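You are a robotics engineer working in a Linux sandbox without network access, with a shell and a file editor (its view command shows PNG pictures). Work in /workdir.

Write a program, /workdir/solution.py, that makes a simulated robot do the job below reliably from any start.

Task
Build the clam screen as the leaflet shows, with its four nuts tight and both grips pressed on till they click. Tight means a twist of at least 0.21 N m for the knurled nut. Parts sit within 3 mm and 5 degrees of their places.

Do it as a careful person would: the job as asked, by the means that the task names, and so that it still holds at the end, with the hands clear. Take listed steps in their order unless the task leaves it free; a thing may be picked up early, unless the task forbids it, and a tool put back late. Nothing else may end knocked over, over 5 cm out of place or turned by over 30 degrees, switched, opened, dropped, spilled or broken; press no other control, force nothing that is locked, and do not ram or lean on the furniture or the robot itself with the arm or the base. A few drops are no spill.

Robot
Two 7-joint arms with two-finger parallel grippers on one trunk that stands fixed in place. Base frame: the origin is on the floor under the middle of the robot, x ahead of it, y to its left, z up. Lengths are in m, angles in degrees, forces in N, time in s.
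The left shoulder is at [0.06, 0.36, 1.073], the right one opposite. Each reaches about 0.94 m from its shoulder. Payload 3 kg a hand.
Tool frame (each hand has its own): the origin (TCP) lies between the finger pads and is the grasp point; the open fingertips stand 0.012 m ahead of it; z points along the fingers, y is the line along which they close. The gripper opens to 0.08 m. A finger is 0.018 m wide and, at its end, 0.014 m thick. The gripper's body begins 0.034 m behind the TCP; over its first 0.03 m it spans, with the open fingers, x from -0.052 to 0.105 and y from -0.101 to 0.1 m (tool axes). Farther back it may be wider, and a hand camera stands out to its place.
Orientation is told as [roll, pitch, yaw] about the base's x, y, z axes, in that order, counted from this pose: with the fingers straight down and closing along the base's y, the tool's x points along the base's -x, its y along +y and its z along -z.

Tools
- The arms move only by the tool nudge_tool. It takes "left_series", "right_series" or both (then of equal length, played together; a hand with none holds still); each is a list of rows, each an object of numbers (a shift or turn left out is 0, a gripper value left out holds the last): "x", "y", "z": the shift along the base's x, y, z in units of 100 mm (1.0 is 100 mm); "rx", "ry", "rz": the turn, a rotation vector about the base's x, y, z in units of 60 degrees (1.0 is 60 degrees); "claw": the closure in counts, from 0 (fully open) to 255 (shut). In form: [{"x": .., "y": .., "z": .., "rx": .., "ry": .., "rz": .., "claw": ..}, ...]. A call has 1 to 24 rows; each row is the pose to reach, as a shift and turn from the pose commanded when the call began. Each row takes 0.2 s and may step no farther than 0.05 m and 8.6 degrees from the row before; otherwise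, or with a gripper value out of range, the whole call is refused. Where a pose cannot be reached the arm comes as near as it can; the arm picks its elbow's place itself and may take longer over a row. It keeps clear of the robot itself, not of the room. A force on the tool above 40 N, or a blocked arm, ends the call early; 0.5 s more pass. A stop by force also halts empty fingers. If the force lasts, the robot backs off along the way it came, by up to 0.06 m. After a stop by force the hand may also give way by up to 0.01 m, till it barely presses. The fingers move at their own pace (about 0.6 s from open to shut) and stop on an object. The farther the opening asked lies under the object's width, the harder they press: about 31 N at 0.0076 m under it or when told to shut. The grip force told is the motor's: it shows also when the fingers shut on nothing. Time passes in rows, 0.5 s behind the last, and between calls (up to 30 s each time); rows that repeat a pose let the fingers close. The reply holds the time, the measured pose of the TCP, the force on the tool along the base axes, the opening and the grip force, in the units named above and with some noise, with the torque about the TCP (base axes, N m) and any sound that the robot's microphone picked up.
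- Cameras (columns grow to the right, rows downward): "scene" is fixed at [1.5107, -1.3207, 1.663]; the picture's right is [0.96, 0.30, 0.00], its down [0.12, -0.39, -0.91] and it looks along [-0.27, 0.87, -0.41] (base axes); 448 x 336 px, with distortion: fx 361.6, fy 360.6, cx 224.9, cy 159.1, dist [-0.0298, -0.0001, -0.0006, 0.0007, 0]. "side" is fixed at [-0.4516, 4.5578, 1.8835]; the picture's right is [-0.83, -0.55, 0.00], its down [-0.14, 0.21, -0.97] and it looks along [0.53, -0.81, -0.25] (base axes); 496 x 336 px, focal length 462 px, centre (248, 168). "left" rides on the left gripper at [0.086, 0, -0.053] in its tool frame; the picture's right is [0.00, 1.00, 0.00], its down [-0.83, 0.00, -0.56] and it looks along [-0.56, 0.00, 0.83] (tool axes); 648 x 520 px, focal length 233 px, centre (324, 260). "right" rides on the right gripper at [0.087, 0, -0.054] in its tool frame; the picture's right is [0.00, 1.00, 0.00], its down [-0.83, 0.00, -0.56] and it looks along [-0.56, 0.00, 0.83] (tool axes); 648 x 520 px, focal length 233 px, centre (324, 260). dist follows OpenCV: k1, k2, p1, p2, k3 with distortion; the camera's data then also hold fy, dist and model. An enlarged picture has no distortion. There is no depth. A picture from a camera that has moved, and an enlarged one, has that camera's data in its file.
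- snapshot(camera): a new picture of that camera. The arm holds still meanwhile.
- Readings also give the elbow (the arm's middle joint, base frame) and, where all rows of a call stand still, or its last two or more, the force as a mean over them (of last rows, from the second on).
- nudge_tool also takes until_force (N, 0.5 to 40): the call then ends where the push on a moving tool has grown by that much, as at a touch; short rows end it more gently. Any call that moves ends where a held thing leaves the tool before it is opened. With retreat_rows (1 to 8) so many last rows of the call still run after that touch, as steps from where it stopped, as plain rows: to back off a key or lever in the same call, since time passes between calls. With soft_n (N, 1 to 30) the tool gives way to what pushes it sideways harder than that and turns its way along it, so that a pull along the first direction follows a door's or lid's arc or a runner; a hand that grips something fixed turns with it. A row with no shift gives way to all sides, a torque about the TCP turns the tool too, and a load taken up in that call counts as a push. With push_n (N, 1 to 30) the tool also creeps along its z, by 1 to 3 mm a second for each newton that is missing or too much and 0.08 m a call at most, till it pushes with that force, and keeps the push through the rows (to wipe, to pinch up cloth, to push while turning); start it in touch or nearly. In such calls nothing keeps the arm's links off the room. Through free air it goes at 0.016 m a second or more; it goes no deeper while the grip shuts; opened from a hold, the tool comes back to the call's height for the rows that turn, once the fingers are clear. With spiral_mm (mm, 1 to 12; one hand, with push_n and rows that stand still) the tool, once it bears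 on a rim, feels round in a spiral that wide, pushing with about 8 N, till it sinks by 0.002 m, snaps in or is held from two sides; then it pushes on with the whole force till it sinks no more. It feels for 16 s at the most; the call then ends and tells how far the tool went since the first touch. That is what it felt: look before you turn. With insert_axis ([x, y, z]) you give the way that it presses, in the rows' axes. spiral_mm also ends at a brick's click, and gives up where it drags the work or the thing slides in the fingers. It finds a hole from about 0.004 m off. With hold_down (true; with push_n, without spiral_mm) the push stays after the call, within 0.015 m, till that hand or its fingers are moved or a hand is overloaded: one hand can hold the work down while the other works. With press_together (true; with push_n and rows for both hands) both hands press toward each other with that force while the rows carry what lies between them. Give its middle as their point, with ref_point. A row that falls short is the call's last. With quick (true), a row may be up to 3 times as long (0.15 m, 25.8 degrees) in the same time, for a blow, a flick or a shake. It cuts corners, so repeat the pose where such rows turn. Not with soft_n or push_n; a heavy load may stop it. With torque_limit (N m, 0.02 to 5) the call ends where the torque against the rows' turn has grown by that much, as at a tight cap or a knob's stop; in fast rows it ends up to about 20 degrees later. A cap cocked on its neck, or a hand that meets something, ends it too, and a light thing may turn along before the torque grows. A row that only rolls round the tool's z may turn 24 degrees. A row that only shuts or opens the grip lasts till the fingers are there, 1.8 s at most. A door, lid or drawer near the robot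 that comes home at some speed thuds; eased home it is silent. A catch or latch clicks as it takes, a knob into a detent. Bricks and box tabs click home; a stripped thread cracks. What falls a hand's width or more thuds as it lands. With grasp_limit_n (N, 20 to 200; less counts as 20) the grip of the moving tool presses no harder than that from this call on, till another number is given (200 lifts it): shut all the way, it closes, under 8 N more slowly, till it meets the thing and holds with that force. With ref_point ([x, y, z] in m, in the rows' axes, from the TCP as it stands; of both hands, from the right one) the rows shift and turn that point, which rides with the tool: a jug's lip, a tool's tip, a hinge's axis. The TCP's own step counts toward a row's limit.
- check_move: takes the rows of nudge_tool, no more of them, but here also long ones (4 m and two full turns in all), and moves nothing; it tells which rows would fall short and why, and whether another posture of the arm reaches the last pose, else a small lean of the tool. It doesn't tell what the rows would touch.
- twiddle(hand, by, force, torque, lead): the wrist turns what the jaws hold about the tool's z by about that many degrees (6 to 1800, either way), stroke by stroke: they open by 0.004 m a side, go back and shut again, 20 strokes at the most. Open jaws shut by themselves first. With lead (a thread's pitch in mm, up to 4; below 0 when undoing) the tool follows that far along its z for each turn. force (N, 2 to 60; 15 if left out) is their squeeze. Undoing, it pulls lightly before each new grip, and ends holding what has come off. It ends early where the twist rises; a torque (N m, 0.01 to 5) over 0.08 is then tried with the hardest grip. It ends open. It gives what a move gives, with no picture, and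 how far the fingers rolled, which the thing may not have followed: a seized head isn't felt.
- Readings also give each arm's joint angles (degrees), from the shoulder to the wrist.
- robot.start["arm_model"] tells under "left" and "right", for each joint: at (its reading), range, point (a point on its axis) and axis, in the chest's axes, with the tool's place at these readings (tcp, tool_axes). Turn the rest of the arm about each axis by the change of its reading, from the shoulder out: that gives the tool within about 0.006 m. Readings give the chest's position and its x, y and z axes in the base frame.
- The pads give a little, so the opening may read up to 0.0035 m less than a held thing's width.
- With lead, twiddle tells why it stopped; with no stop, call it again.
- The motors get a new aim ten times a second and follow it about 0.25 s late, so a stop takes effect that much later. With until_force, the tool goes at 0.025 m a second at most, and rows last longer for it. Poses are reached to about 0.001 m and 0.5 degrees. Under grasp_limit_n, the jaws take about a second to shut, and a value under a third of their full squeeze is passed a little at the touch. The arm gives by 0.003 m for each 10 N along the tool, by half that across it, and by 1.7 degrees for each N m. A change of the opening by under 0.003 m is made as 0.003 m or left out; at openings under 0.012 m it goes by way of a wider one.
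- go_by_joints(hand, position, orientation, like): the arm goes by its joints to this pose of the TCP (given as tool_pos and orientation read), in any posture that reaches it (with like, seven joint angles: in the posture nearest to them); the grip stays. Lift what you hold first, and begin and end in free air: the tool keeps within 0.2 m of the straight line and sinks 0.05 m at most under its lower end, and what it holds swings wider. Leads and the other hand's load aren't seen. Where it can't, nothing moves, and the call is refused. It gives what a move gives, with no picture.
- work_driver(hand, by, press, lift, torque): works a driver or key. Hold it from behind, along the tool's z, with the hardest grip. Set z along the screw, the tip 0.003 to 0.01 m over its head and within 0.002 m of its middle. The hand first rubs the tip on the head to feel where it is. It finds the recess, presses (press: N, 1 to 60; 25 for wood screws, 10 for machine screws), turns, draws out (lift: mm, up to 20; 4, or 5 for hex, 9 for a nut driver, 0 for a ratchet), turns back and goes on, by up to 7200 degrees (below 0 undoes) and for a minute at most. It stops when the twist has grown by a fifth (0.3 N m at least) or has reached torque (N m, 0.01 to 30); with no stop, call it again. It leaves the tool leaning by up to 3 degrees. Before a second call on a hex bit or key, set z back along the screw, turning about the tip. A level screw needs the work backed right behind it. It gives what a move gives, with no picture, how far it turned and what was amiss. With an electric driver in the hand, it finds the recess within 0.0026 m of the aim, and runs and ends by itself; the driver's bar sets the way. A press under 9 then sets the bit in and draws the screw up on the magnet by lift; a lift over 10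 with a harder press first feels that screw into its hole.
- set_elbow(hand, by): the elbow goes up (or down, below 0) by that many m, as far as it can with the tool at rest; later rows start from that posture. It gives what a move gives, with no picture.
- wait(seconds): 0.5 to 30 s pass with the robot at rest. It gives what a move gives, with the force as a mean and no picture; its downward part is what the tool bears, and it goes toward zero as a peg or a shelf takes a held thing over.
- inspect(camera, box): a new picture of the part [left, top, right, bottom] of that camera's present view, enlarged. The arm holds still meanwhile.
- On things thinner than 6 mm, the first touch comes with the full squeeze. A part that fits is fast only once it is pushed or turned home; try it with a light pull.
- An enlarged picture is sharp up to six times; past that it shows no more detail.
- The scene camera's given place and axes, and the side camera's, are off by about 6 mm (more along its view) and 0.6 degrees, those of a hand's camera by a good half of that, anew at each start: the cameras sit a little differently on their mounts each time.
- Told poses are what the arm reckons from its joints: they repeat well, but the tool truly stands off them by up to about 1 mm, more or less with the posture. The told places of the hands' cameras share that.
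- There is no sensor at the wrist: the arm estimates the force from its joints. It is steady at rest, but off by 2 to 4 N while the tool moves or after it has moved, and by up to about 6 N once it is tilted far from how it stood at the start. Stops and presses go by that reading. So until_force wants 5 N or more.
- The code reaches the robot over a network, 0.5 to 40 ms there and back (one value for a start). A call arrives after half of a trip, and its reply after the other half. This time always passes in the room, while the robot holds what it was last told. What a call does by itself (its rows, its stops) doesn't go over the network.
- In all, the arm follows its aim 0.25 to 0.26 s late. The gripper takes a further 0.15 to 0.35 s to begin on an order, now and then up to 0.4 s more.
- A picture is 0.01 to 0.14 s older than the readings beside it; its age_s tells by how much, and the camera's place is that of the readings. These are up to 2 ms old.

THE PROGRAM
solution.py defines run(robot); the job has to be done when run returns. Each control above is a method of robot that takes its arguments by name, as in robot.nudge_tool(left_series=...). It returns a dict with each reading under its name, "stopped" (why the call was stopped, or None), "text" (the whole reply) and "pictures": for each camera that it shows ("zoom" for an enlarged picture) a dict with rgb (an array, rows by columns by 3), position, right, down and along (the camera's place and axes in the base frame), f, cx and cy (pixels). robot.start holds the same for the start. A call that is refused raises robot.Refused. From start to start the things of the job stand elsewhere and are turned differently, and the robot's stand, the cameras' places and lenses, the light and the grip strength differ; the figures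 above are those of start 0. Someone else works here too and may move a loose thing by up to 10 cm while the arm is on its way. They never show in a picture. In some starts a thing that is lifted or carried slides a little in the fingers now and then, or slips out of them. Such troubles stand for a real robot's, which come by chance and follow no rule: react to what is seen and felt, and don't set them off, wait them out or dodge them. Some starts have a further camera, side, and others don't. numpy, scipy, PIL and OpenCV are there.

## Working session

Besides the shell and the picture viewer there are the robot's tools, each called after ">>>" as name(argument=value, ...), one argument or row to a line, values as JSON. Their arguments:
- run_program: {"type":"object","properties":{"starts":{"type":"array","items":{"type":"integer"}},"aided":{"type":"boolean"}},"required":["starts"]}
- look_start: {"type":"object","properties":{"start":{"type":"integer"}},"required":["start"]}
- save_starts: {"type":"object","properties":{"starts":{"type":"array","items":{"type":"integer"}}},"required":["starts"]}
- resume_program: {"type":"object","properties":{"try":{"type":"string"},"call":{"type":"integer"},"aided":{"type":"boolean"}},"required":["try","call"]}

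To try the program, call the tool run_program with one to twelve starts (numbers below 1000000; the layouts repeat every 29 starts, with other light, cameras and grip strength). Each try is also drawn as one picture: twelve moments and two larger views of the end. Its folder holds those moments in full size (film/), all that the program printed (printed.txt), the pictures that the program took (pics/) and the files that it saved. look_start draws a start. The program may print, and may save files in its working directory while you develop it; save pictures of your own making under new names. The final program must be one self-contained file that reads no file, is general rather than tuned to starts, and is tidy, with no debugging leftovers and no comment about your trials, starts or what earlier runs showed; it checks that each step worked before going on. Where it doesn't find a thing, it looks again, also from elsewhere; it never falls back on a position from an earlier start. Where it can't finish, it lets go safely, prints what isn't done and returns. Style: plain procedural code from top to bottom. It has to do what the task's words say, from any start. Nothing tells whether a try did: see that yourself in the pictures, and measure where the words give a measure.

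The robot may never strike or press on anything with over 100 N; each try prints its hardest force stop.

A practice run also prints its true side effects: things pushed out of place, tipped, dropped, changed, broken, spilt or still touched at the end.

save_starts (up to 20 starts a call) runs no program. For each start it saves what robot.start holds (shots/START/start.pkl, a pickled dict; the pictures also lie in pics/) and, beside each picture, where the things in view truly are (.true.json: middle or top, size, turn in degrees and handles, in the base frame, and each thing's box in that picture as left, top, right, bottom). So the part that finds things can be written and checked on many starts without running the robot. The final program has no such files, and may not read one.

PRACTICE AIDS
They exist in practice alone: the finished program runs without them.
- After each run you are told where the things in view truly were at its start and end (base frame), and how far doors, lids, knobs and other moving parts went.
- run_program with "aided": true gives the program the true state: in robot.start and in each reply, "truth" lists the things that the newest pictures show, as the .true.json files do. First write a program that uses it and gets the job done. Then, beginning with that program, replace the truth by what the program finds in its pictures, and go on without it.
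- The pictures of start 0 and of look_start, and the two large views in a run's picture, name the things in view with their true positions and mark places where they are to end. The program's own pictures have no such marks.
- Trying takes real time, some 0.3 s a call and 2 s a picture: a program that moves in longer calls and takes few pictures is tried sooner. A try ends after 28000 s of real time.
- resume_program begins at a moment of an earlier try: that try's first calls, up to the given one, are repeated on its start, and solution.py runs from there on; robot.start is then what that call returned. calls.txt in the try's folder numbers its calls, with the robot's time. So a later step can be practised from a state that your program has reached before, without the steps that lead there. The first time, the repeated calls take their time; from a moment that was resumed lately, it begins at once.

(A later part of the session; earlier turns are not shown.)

```bash
cd /workdir && cat src/30_chart.py src/40_fit.py src/50_find.py
```

```text
# ---------------------------------------------------------------- colours and the chart of the table

CELL = 0.002
GRID = np.stack(np.meshgrid(np.arange(0.44, 1.06, CELL), np.arange(-0.84, 0.76, CELL), [0.], indexing='ij'), -1)[:, :, 0]


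def cell_of(points):
    index = np.rint((np.asarray(points)[..., :2] - GRID[0, 0, :2]) / CELL).astype(int)
    return np.clip(index[..., 0], 0, GRID.shape[0] - 1), np.clip(index[..., 1], 0, GRID.shape[1] - 1)


def raw_tones(rgb):
    red, green, blue = np.log(rgb.astype(np.float32) + 4).transpose(2, 0, 1)
    return np.stack([red - green, blue - (red + green) / 2, (red + green + blue) / 3], -1)


def learn_table(view):
    """Notes the table's own colour as this camera shows it."""
    tones = sample(view, raw_tones(view['rgb']), GRID[80:250:2, 170:-150:2] + UP * TABLE).reshape(-1, 3)
    usual = np.median(tones, 0)
    for _ in range(3):
        usual = np.median(tones[np.abs(tones - usual)[:, :2].max(1) < 0.06], 0)
    S['usual'][view['hand']] = usual


def in_sight(view, points):
    """Which points lie in the picture and aren't hidden by the hand or by the view's `hidden` shapes."""
    origin, axes = view['tool']
    free = np.zeros(view['rgb'].shape[:2], np.uint8)
    free[2:-2, 2:-2] = 1
    half = view['width'] / 2
    shapes = [[(x, sign * (half + y), z) for x in (-0.013, 0.013) for y, z in
               ((-0.004, 0.017), (0.017, 0.017), (-0.004, -0.02), (0.034, -0.036), (0.004, -0.036))] for sign in (1, -1)]
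    shapes.append([(x, y, z) for x in (-0.06, 0.033) for y in (-0.11, 0.11) for z in (-0.029, -0.05)])
    for shape in [origin + np.array(shape) @ axes.T for shape in shapes] + view.get('hidden', []):
        outline = project(view, shape)
        cv2.fillConvexPoly(free, cv2.convexHull(np.clip(outline, -2e4, 2e4).astype(np.int32)), 0)
    return (sample(view, free, points) > 0) & ((points - view['eye']) @ view['axes'][:, 2] > 0.01)


def ramp(value, low, high):
    return np.clip((value - low) / (high - low), 0, 1)


def paint(tone, name):
    """How much the tones look like a material, from 0 to 1."""
    red, cool, light = tone[..., 0], tone[..., 1], tone[..., 2]
    if name == 'red':
        return ramp(red, 0.45, 0.8)
    if name == 'blue':
        return ramp(cool - 0.5 * red, 0.45, 0.8)
    if name == 'brass':
        return ramp(-cool - 0.8 * np.maximum(red - 0.15, 0), 0.15, 0.4)
    plain = ramp(np.abs(red), 0.35, 0.2)
    if name == 'black':
        return ramp(-light, 0.6, 0.9) * plain * ramp(cool, -0.1, 0.0)
    if name == 'dark':
        return plain * (ramp(-light, 0.2, 1.4) + ramp(cool, -0.02, 0.25) * ramp(-light, 0.3, 0.6)) * 0.6
    if name == 'steel':
        return ramp(cool, 0.02, 0.1) * ramp(cool - 0.5 * red, 0.65, 0.5) * plain * ramp(light, -1.0, -0.65)
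    return ramp(np.hypot(red, cool), 0.09, 0.05) * ramp(light, -1.0, -0.7)


def chart(views, z, *materials):
    """Where the materials show on the level z, each cell taken mostly from the steepest view."""
    points = GRID + UP * z
    total, weights = 0, 1e-9
    for view in views:
        weight = in_sight(view, points) * unit(view['eye'] - points)[..., 2] ** 20
        total = total + sample(view, layer(view, materials), points) * weight
        weights = weights + weight
    return (total / weights).astype(np.float32)


def layer(view, materials):
    if materials not in view['layers']:
        tone = raw_tones(view['rgb']) - S['usual'][view['hand']]
        view['layers'][materials] = np.max([paint(tone, name) for name in materials], 0)
    return view['layers'][materials]


def table_top(views):
    """Distance of each cell from the table's rim, zero off the table."""
    labels, _ = ndimage.label(ndimage.binary_opening(chart(views, TABLE, 'table') > 0.5, iterations=3))
    large = np.isin(labels, 1 + np.flatnonzero(np.bincount(labels[:, 210:-190].ravel())[1:] > 3000))
    hull = cv2.convexHull(cv2.findNonZero(large.astype(np.uint8)))
    return ndimage.distance_transform_edt(cv2.fillConvexPoly(np.zeros(large.shape, np.uint8), hull, 1)) * CELL


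def matches(image, around, shape, radius, count, least, allowed):
    """Places (x, y, yaw, score) where `image` fills a shape and `around` leaves the zones round it empty.

    shape(along, across) gives the zones, the filled one first, from the distances to its middle.
    """
    size = int(radius / CELL) + 1
    x, y = np.mgrid[-size:size + 1, -size:size + 1] * CELL
    rows, columns = np.nonzero(image > 0.5)
    found = []
    if not len(rows):
        return found
    window = np.s_[max(0, rows.min() - size):rows.max() + size, max(0, columns.min() - size):columns.max() + size]
    best, angles = np.full(image[window].shape, -1.), np.zeros(image[window].shape)
    for yaw in np.arange(0, 180, 180 / size):
        cos, sin, _ = towards(yaw)
        zones = shape(np.abs(x * cos + y * sin), np.abs(y * cos - x * sin))
        means = [cv2.filter2D(source[window], -1, zone / zone.sum(), borderType=cv2.BORDER_CONSTANT)
                 for source, zone in zip((image, around, around), zones)]
        score = means[0] - np.max(means[1:], 0)
        angles[score > best] = yaw
        best = np.maximum(best, score)
    best[~allowed[window]] = -1
    while len(found) < count and best.max() > least:
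        cell = np.unravel_index(best.argmax(), best.shape)
        found.append((*GRID[window][cell][:2], angles[cell], best[cell]))
        along, across, _ = np.abs((GRID[window] - GRID[window][cell]) @ spin(angles[cell])).transpose(2, 0, 1)
        same_way = np.abs(wrap(angles - angles[cell], 180)) < 20
        best[shape(along / 1.6, across / 1.6)[0] & same_way | shape(along * 1.5, across)[0]] = -1
    return found


def oblong(length, width, gap, ends=False):
    def zones(along, across):
        along, across = along - length / 2, across - width / 2
        core, beyond = (along < 0) & (across < 0), np.maximum(along, across) < gap
        if ends:
            return core, beyond & (across > 0.002) & (along < 0), beyond & (along > 0.003) & (across < 0)
        return core, beyond & ~core
    return zones


def ring(along, across):
    off = np.abs(np.maximum(along - 0.138, across - 0.085))
    return off < 0.01, (off > 0.013) & (off < 0.025)


def disc(radius):
    size = int(radius / CELL)
    return (np.hypot(*np.mgrid[-size:size + 1, -size:size + 1]) * CELL <= radius).astype(np.uint8)


# ---------------------------------------------------------------- fitting outlines

def make_part(kind, x, y, z, yaw):
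    return dict(kind=kind, at=np.array([x, y, z]), axes=spin(yaw))


def make_frame(place, rise=0.):
    return make_part('frame', *place[:2], TABLE + 0.01 + rise, place[2])


def place_of(part):
    return np.r_[part['at'][:2], heading(part['axes'][:, 0])]


def placed(part, points):
    return part['at'] + np.asarray(points) @ part['axes'].T


def corners(part):
    return placed(part, (np.indices((2, 2, 2)).reshape(3, -1).T - 0.5) * SIZE[part['kind']])


def apart(one, other):
    """How far two places of a part differ, at its ends."""
    ends = np.array([[1, 0, 0], [-1, 0, 0]]) * SIZE[one['kind']][0] / 2 * (one['kind'] != 'nut')
    return np.linalg.norm(placed(one, ends) - placed(other, ends), axis=1).max()


def rim_of(kind):
    """Points on a part's outline: x, y, the outward direction, and the outline's lowest and highest z."""
    length, width, height = SIZE[kind]
    if kind == 'grip':
        return None
    if kind == 'nut':
        return np.array([[*towards(a)[:2] * 0.0135, *towards(a)[:2], -0.003, 0.009] for a in range(0, 360, 15)])
    if kind == 'frame':
        rows = [(u, 0.085 + s * 0.0115, 0, s) for u in np.arange(0.008, 0.121, 0.016) for s in (1, -1)]
        rows += [(0.138 + s * 0.0115, v, s, 0) for v in np.arange(0.012, 0.065, 0.01) for s in (1, -1)]
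        levels = 0.009, 0.009
    elif kind == 'bar':
        rows = [(u, 0.005, 0, 1) for u in np.arange(0.004, 0.07, 0.008)] + [(0.0955, 0.0007, 1, 0)]
        levels = 0.0024, 0.0024
    else:
        along = [0.0165 + 0.033 * i + 0.004 * k for i in range(3) for k in range(-2, 3)] + list(np.arange(0.108, 0.145, 0.005))
        rows = [(u, width / 2, 0, 1) for u in along] + [(length / 2, v, 1, 0) for v in (0.002, 0.007)]
        levels = -height / 2 + 0.002 * (kind == 'red'), height / 2
    return np.array([(a * x, b * y, a * nx, b * ny, *levels) for x, y, nx, ny in rows for a in (1, -1) for b in (1, -1)])


def strip_rims(kind):
    """A strip's outline with its two holes, for close views."""
    top = SIZE[kind][2] / 2
    holes = [(*(towards(a)[:2] * 0.0035 + (u, 0)), *-towards(a)[:2], top, top)
             for u in (-0.135, 0.135) for a in range(0, 360, 30)]
    return [(np.concatenate([rim_of(kind), holes]), (kind,))]


def flat_outline(rim, eye):
    """Points of a rim as they bound the part from the eye, with the outline's direction and the outward one."""
    facing = ((eye[:2] - rim[:, :2]) * rim[:, 2:4]).sum(1) > 0
    outward = rim[:, 2:5] * [1, 1, 0]
    return np.c_[rim[:, :2], np.where(facing, rim[:, 4], rim[:, 5])], np.cross(UP, outward), outward


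def grip_outline(eye):
    """The same for a grip, which is round."""
    axis, near = np.array([1., 0, 0]), unit(eye * [0, 1, 1])
    side = np.cross(axis, near)
    rows = []
    for u in np.arange(-0.024, 0.028, 0.004):
        radius = np.interp(u, (-0.026, -0.015, 0.003), (0.0125, 0.0125, 0.011))
        cos = min(radius / (eye @ near), 1)
        for outward in (near * cos + sign * side * math.sqrt(1 - cos ** 2) for sign in (1, -1)):
            rows.append((axis * u + outward * radius, axis, outward))
    for sign, circles in ((1, [(0.03, 0.011)]), (-1, [(-0.03, 0.0085), (-0.026, 0.0125)])):
        for offset in np.linspace(-0.006, 0.006, 5):
            points = [axis * u + side * offset + near * half * math.sqrt(radius ** 2 - offset ** 2)
                      for u, radius in circles for half in (1, -1)]
            point = max(points, key=lambda p: sign * unit(p - eye)[0])
            rows.append((point, unit(np.cross(axis, point)), axis * sign))
    return np.array(rows).transpose(1, 0, 2)


def edge_marks(view, image, part, rim, span):
    """The picture's edges near the outline: outline points, edge points, normals of their sight planes, grain."""
    eye = (view['eye'] - part['at']) @ part['axes']
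    local, tangent, outward = grip_outline(eye) if rim is None else flat_outline(rim, eye)
    points, tangent, outward = placed(part, local), tangent @ part['axes'].T, outward @ part['axes'].T
    normal = unit(np.cross(tangent, points - view['eye']))
    normal *= np.sign((normal * outward).sum(1))[:, None]
    grain = np.abs((points - view['eye']) @ view['axes'][:, 2]) / view['f']
    offsets = np.linspace(-1, 1, 61) * (span + 4 * grain[:, None])
    probes = points[:, None] + normal[:, None] * offsets[..., None]
    shift = (tangent * np.minimum(3 * grain, 0.002)[:, None])[:, None]
    profile = np.mean([sample(view, image, probes + shift * d) for d in np.linspace(-1, 1, 5)], 0)
    drop = ndimage.gaussian_filter1d(-np.gradient(profile, axis=1), 2, axis=1)
    best = (drop * (1 - 0.3 * np.linspace(-1, 1, 61) ** 2))[:, 5:-5].argmax(1) + 5
    near = np.abs(offsets - np.take_along_axis(offsets, best[:, None], 1)) < np.maximum(2.5 * grain, span / 5)[:, None]
    mass = np.maximum(drop, 0) * near
    edge = (mass * offsets).sum(1) / (mass.sum(1) + 1e-6)
    visible = in_sight(view, probes[:, ::10]).all(1)
    return local[visible], (points + normal * edge[:, None])[visible], normal[visible], grain[visible], mass.sum(1)[visible]


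def fit(views, part, span, slack=(0.0005, 0.2), rims=None, drift=0.02):
    """The part moved onto its outline in the views, with the share of the outline that was seen.

    `slack` tells how far its height (m) and its tilt (degrees) may be off, `drift` how far its place.
    """
    rims = rims or [(rim_of(part['kind']), (MATERIAL[part['kind']],))]
    layers = [(view, layer(view, materials), rim) for view in views for rim, materials in rims]
    doubt = np.array([drift, drift, slack[0], 1e-4, math.radians(slack[1]), 1e-4 if part['kind'] == 'nut' else 10 * drift, 2e-4])
    total = np.zeros(7)
    for reach in (span, span, span / 2, 0.0015, 0.0015):
        marks = [edge_marks(view, image, part, rim, reach) for view, image, rim in layers]
        local, edge, normal, grain, mass = (np.concatenate(column) for column in zip(*marks))
        if len(local) < 6:
            return dict(part, seen=0., miss=1.)
        gap = ((edge - placed(part, local)) * normal).sum(1)
        normal = normal @ part['axes']
        terms = np.c_[normal, np.cross(local, normal), grain / 0.001]
        noise = 0.00015 + 0.4 * grain + 0.0003 * np.abs(normal[:, 2])
        trust = ramp(mass, 0.2, 0.5) / noise ** 2
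        step = np.zeros(7)
        for scale in np.geomspace(reach + 0.001, 0.0003, 8):
            weight = trust / (1 + ((gap - terms @ step) / (scale + noise)) ** 2) ** 2
            matrix = terms.T @ (terms * weight[:, None]) + np.diag(doubt ** -2)
            step = np.linalg.solve(matrix, terms.T @ (gap * weight) - np.r_[total[:6], 0] / doubt ** 2)
        total += step
        part = dict(part, at=placed(part, step[:3]), axes=part['axes'] @ turn(step[3:6]))
    miss = np.abs(gap - terms @ step) / noise
    return dict(part, seen=float(np.mean((miss < 2) & (mass > 0.3))), miss=float(np.mean(np.minimum(miss, 2) ** 2)))


# ---------------------------------------------------------------- finding the parts

def find_nuts(views, on_table):
    brass = chart(views, 0.731, 'brass')
    spots = matches(brass, brass, lambda a, b: (np.hypot(a, b) < 0.012, np.abs(np.hypot(a, b) - 0.021) < 0.003),
                    0.025, 12, 0.35, on_table)
    spots = [spot for i, spot in enumerate(spots) if all(math.dist(spot[:2], other[:2]) > 0.02 for other in spots[:i])]
    return [fit(views, make_part('nut', x, y, 0.729, 0), 0.006, (0.003, 0.1)) for x, y, _, _ in spots]


def nut_shape(tilt):
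    """A nut's disc and collar, each as the points of its two rims, about the nut's middle."""
    circle = np.array([towards(a) for a in range(0, 360, 20)])
    pieces = [np.r_[circle * radius + UP * low, circle * radius + UP * high]
              for radius, low, high in ((0.0135, -0.003, 0.009), (0.0065, -0.009, -0.003))]
    return np.array(pieces) @ turn([0, math.radians(tilt), 0]).T


def rest_height(kind, tipped=0):
    """How high the middle of a small part lies over the table; a nut may be tipped back by some degrees."""
    return -nut_shape(TILT[kind] - tipped)[..., 2].min() if kind in TILT else SIZE[kind][2] / 2


def brass_marks(view, plane):
    """1 where the view shows brass at the points, -1 where it doesn't, and between where another part may cover it."""
    brass, cover = (sample(view, layer(view, materials), plane) for materials in (('brass',), ('steel', 'blue', 'red')))
    cover *= S['top'][cell_of(on_plane(view, project(view, plane), TABLE))] > 0
    return brass - (1 - brass) * (1 - 0.7 * cover)


def match_lies(views, middle, span, lies):
    """The lies of a nut, each shifted from the middle to where it best fills the silhouettes, and how well it `fills` them."""
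    ticks = np.arange(-span - 0.03, span + 0.0301, 0.001)
    plane = middle + np.stack(np.broadcast_arrays(ticks[:, None], ticks[None], 0.), -1)
    weights = [(in_sight(view, plane) / (view['eye'][2] - middle[2]) ** 2).astype(np.float32) for view in views]
    brass = [brass_marks(view, plane) * weight for view, weight in zip(views, weights)]
    shapes = {kind: nut_shape(TILT[kind]) for kind in TILT}
    found = []
    for kind, z, axes in lies:
        part = dict(kind=kind, at=at_height(middle, z), axes=axes)
        masks = np.zeros((len(views), 61, 61), np.float32)
        for view, mask in zip(views, masks):
            for piece in on_plane(view, project(view, placed(part, shapes[kind])), middle[2]) - middle:
                cv2.fillConvexPoly(mask, cv2.convexHull(np.rint(piece[:, 1::-1] * 16000 + 480).astype(np.int32)), 1, shift=4)
        score = sum(cv2.matchTemplate(image, mask, cv2.TM_CCORR) for image, mask in zip(brass, masks))
        i, j = np.unravel_index(score.argmax(), score.shape)
        area = sum((weight[i:i + 61, j:j + 61] * mask).sum() for weight, mask in zip(weights, masks))
        found.append(dict(part, at=at_height(plane[i + 30, j + 30], z), fills=score.max(), seen=float(score.max() / (area + 1))))
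    return found


def fit_lie(views, nut, span):
    """Of the ways in which a nut can lie, on the table or lodged on other things, the one that the views show."""
    ways = [(kind, rest_height(kind), spin(heading(nut['axes'][:, 0]) + yaw)) for kind in TILT if kind != 'lodged'
            for yaw in (range(0, 360, 8) if TILT[kind] % 180 else (0,))]
    found = []
    for level in TABLE + np.array([0, 0.012, 0.02, 0.028, 0.038, 0.045]):
        lies = [(kind, level + rise, axes) for kind, rise, axes in ways]
        found += [(part['fills'] * (1 - 0.025 * (part['kind'] != 'nut') - 0.055 * (level > TABLE)), level, part)
                  for part in match_lies(views, at_height(nut['at'], level + 0.01), span, lies)]
    _, level, best = max(found, key=lambda entry: entry[0])
    note('lie', {k: '%.3f' % (max(f[0] for f in found if f[2]['kind'] == k) / _) for k in TILT if k != 'lodged'}, level)  #D
    if level == TABLE and (best['kind'] == 'nut' or not footprint(S['frame'], 0.01)[cell_of(best['at'])]):
        return best
    tilts = [nut['axes'] @ turn(towards(yaw) * math.radians(tilt)) for tilt in range(0, 181, 15)
             for yaw in np.linspace(0, 360, max(1, round(24 * math.sin(math.radians(tilt)))), endpoint=False)]
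    found = [part for z in best['at'][2] + np.arange(-0.009, 0.01, 0.003)
             for part in match_lies(views, at_height(best['at'], z), 0.01, [('lodged', z, axes) for axes in tilts])]
    return max(found, key=lambda part: part['fills'])


def fit_grip(views, grip, span):
    """Fits a grip both ways round and keeps the better one."""
    both = [fit(views, dict(grip, axes=grip['axes'] @ spin(yaw)), span, (0.0005, 0.5)) for yaw in (0, 180)]
    both[0]['other'], both[1]['other'] = both[1]['miss'], both[0]['miss']  #D
    return min(both, key=lambda part: part['miss'])


def find_grips(views, on_table):
    black = chart(views, 0.732, 'black') * np.where(on_table, 1, 0.5).astype(np.float32)
    taken = np.maximum(black, chart(views, 0.74, 'red', 'blue') * on_table)
    spots = matches(black, taken, oblong(0.058, 0.02, 0.012, True), 0.048, 4, 0.45, on_table)
    return [dict(fit_grip(views, make_part('grip', x, y, 0.732, yaw), 0.005), score=score) for x, y, yaw, score in spots]


def misfit(views, strip):
    """Share of a notched strip's silhouette in which the views disagree with it."""
    edges = np.r_[-0.148, [0.033 * i + d for i in range(-3, 4) for d in (-0.005, 0.005)], 0.148]
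    boxes = [[(u, v, z) for u in ends for v in (-0.011, 0.011) for z in (-0.008, 0 if i % 2 else 0.008)]
             for i, ends in enumerate(zip(edges, edges[1:]))]
    boxes = placed(strip, np.array(boxes) @ turn([math.pi / 2 * (strip['kind'] == 'tipped'), 0, 0]))
    probes = placed(strip, lattice((-0.12, 0.12), (-0.025, 0.025), (0, 0), step=0.0007))[None, ::3]
    wrong, count = 0, 1
    for view in views:
        shape = np.zeros(view['rgb'].shape[:2], np.uint8)
        for box in np.clip(project(view, boxes) - 0.5, -2e3, 2e3):
            cv2.fillConvexPoly(shape, cv2.convexHull(np.rint(box * 16).astype(np.int32)), 1, shift=4)
        inner, outer = (sample(view, f(shape, None), probes) > 0 for f in (cv2.erode, cv2.dilate))
        blue, visible = sample(view, layer(view, ('blue',)), probes) > 0.5, in_sight(view, probes)
        wrong += (visible & np.where(blue, ~outer, inner)).sum()
        count += (visible & outer).sum()
    return wrong / count


def fit_notched(views, strip, span):
    """Fits a notched strip upright and on either side, and keeps the best."""
    fits = [fit(views, dict(strip, kind=kind, axes=strip['axes'] @ spin(yaw)), span, (0.02, 5))
            for kind, yaw in (('blue', 0), ('tipped', 0), ('tipped', 180))]
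    note('lie', ['%.3f %.2f' % (misfit(views, part), part['seen']) for part in fits])  #D
    return min(fits, key=lambda part: misfit(views, part) + 0.003 * (part['kind'] == 'tipped'))


def notches_up(views, strip):
    """Whether the dark notches show along the top of a strip that lies flat."""
    probes = placed(strip, [[(0.033 * i + d, 0, 0.008) for d in np.linspace(-0.012, 0.012, 25)] for i in range(-3, 4)])
    shades = [np.log(sample(view, view['rgb'][..., 2], probes)[in_sight(view, probes).all(1)] + 4.) for view in views]
    depths = [np.median(np.median(shade, 1) - np.percentile(shade, 10, axis=1)) for shade in shades if len(shade) > 1]
    return max(depths, default=1) > 0.08


def find_strips(views, on_table, kind):
    image = chart(views, 0.738, kind) * on_table
    spots = matches(image, image, oblong(0.296, 0.018, 0.012), 0.162, 2, 0.4, on_table)
    strips = [fit(views, make_part(kind, x, y, 0.736, yaw), 0.012, (0.02, 5)) for x, y, yaw, _ in spots]
    return [fit_notched(views, strip, 0.005) for strip in strips] if kind == 'blue' else strips


def fit_bar(views, bar):
    """Fits a bar from afar, at the height of its rack unless it clearly lies otherwise."""
    free, racked = fit(views, bar, 0.008, (0.02, 5)), fit(views, bar, 0.008)
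    return racked if free['at'][2] > 0.73 and racked['seen'] > 0.75 * free['seen'] else free


def find_bars(views, on_table):
    steel = chart(views, 0.738, 'steel') * (1 - cv2.dilate(chart(views, 0.738, 'blue'), disc(0.008)))
    thin = steel - cv2.morphologyEx(steel, cv2.MORPH_OPEN, disc(0.009))
    inland = on_table & (ndimage.minimum_filter(S['top'], (1, 15)) > 0.013)
    spots = matches(thin, thin, oblong(0.19, 0.008, 0.008), 0.105, 9, 0.42, inland)
    return [dict(fit_bar(views, make_part('bar', x, y, 0.738, yaw)), score=score) for x, y, yaw, score in spots]


def built(*kinds):
    """The seats that hold their part."""
    return [seat for seat in S['seats'] if seat['filled'] and seat['kind'] in (kinds or NEEDED)]


def loose(*kinds):
    return [part for part in S['loose'] if part['kind'] in kinds]


def frame_rims():
    """Outline of the frame, with the topmost strip in place of a long side that is covered."""
    rim = rim_of('frame')
    rims = []
    for v in (-0.085, 0.085):
        for seat in [seat for seat in built('blue', 'red') if seat['at'][1] * v > 0][-1:]:
            rims.append((rim_of(seat['kind']) + [0, v, 0, 0, seat['at'][2], seat['at'][2]], (seat['kind'],)))
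            rim = rim[(rim[:, 3] == 0) | (rim[:, 1] * v < 0)]
    return rims + [(rim, ('steel',))]


def find_frame(views):
    image = chart(views, 0.74, 'steel', 'blue', 'red')
    for x, y, yaw, _ in matches(image, image, ring, 0.2, 1, 0.3, S['top'] > 0.03):
        before = heading(S['frame']['axes'][:, 0]) if 'frame' in S else 90
        frame = fit(views, make_frame((x, y, before + wrap(yaw - before, 180))), 0.008, rims=frame_rims())
        if frame['seen'] > 0.4:
            return frame
    raise Trouble('the frame is not in sight')


def on_frame(seat, frame=None):
    frame = frame or S['frame']
    return dict(seat, at=placed(frame, seat['at']), axes=frame['axes'] @ seat['axes'])


def footprint(part, margin):
    local = np.abs((GRID - at_height(part['at'], 0)) @ spin(heading(part['axes'][:, 0])))
    return (local[..., 0] < SIZE[part['kind']][0] / 2 + margin) & (local[..., 1] < SIZE[part['kind']][1] / 2 + margin)


def is_seated(views, seat):
    """Whether the views show a part in its seat; a nut or grip that is out of their sight counts as it did before."""
    goal = on_frame(seat)
    if seat['kind'] in ('nut', 'grip'):
        rise, radius, material = (0.007, 0.009, 'brass') if seat['kind'] == 'nut' else (0.02, 0.005, 'black')
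        probes = goal['at'] + UP * rise + np.array([[towards(a) * radius for a in range(0, 360, 30)]])
        shares = [sample(view, layer(view, (material,)), probes).mean() for view in views if in_sight(view, probes).all()]
        note('seated', seat['kind'], np.round(shares, 2))  #D
        return bool(min(shares) > 0.6) if shares else seat['filled']
    found = fit(views, goal, 0.005, (0.001, 0.5))
    aside = np.abs((corners(found) - corners(goal)) @ goal['axes'][:, 1]).max()
    note('seated', seat['kind'], len(views), '%.2f %.1f' % (found['seen'], aside * 1000))  #D
    return found['seen'] > 0.35 and aside < 0.005


def resting(part):
    """The part, raised where it would reach into the table."""
    return dict(part, at=at_height(part['at'], max(part['at'][2], TABLE + SIZE[part['kind']][2] / 2 - 0.0005)))


def next_seat():
    return next((seat for seat in S['seats'] if not (seat['filled'] and seat['fast'])), None)


def without(views, seats):
    return [dict(view, hidden=[corners(on_frame(seat)) for seat in seats]) for view in views]


def find_loose(views, kind):
    on_table = S['top'] > 0
    if kind == 'bar':
        return find_bars(without(views, built('bar')), on_table & (np.min([reach_from(hand, GRID) for hand in SIDE], 0) < 0.92))
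    if kind == 'nut':
        views = without(views, built('nut'))
        nuts = [fit_lie(views, nut, 0.02) for nut in find_nuts(views, on_table | on_table.any(1)[:, None])]
        return [dict(nut, score=on_table[cell_of(nut['at'])]) for nut in nuts]
    if kind == 'grip':
        return find_grips(without(views, built()), on_table)
    return find_strips(without(views, built(kind)), on_table, kind)


def take_stock(views):
    """Finds the frame, the loose parts and what else stands on the table."""
    S['frame'] = find_frame(views)
    seat = next_seat()
    if seat:
        seat['filled'] = is_seated(views, seat)
    S['loose'] = []
    for kind in NEEDED:
        missing = NEEDED[kind] - len(built(kind))
        kept = []
        for part in sorted(find_loose(views, kind) if missing else [], key=lambda part: -part['seen'] - part.get('score', 0)):
            if part['seen'] > 0.35 and all(np.linalg.norm(part['at'] - other['at']) > 0.012 for other in kept):
                kept.append(resting(part))
        S['loose'] += kept[:missing]
    views = without(views, built())
    racks = chart(views, 0.73, 'black') * (S['top'] > 0.006) > 0.5
    for part in [S['frame']] + loose('grip'):
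        racks &= ~footprint(part, 0.006)
    bare = chart(views, TABLE, 'table', 'red', 'blue', 'black')
    behind = (GRID[..., 0] > 0.85) & (S['top'] > 0).any(0)
    tall = cv2.morphologyEx(((bare < 0.5) & behind).astype(np.uint8), cv2.MORPH_OPEN, disc(0.025)) > 0
    S['ground'] = np.where(tall & ~footprint(S['frame'], 0.01), 0.95, np.where(ndimage.binary_opening(racks), 0.732, TABLE))
    note('stock', brief(S['frame']), ''.join(part['kind'][:2] + ' ' for part in S['loose']), [errors(part) for part in S['loose']])  #D
```

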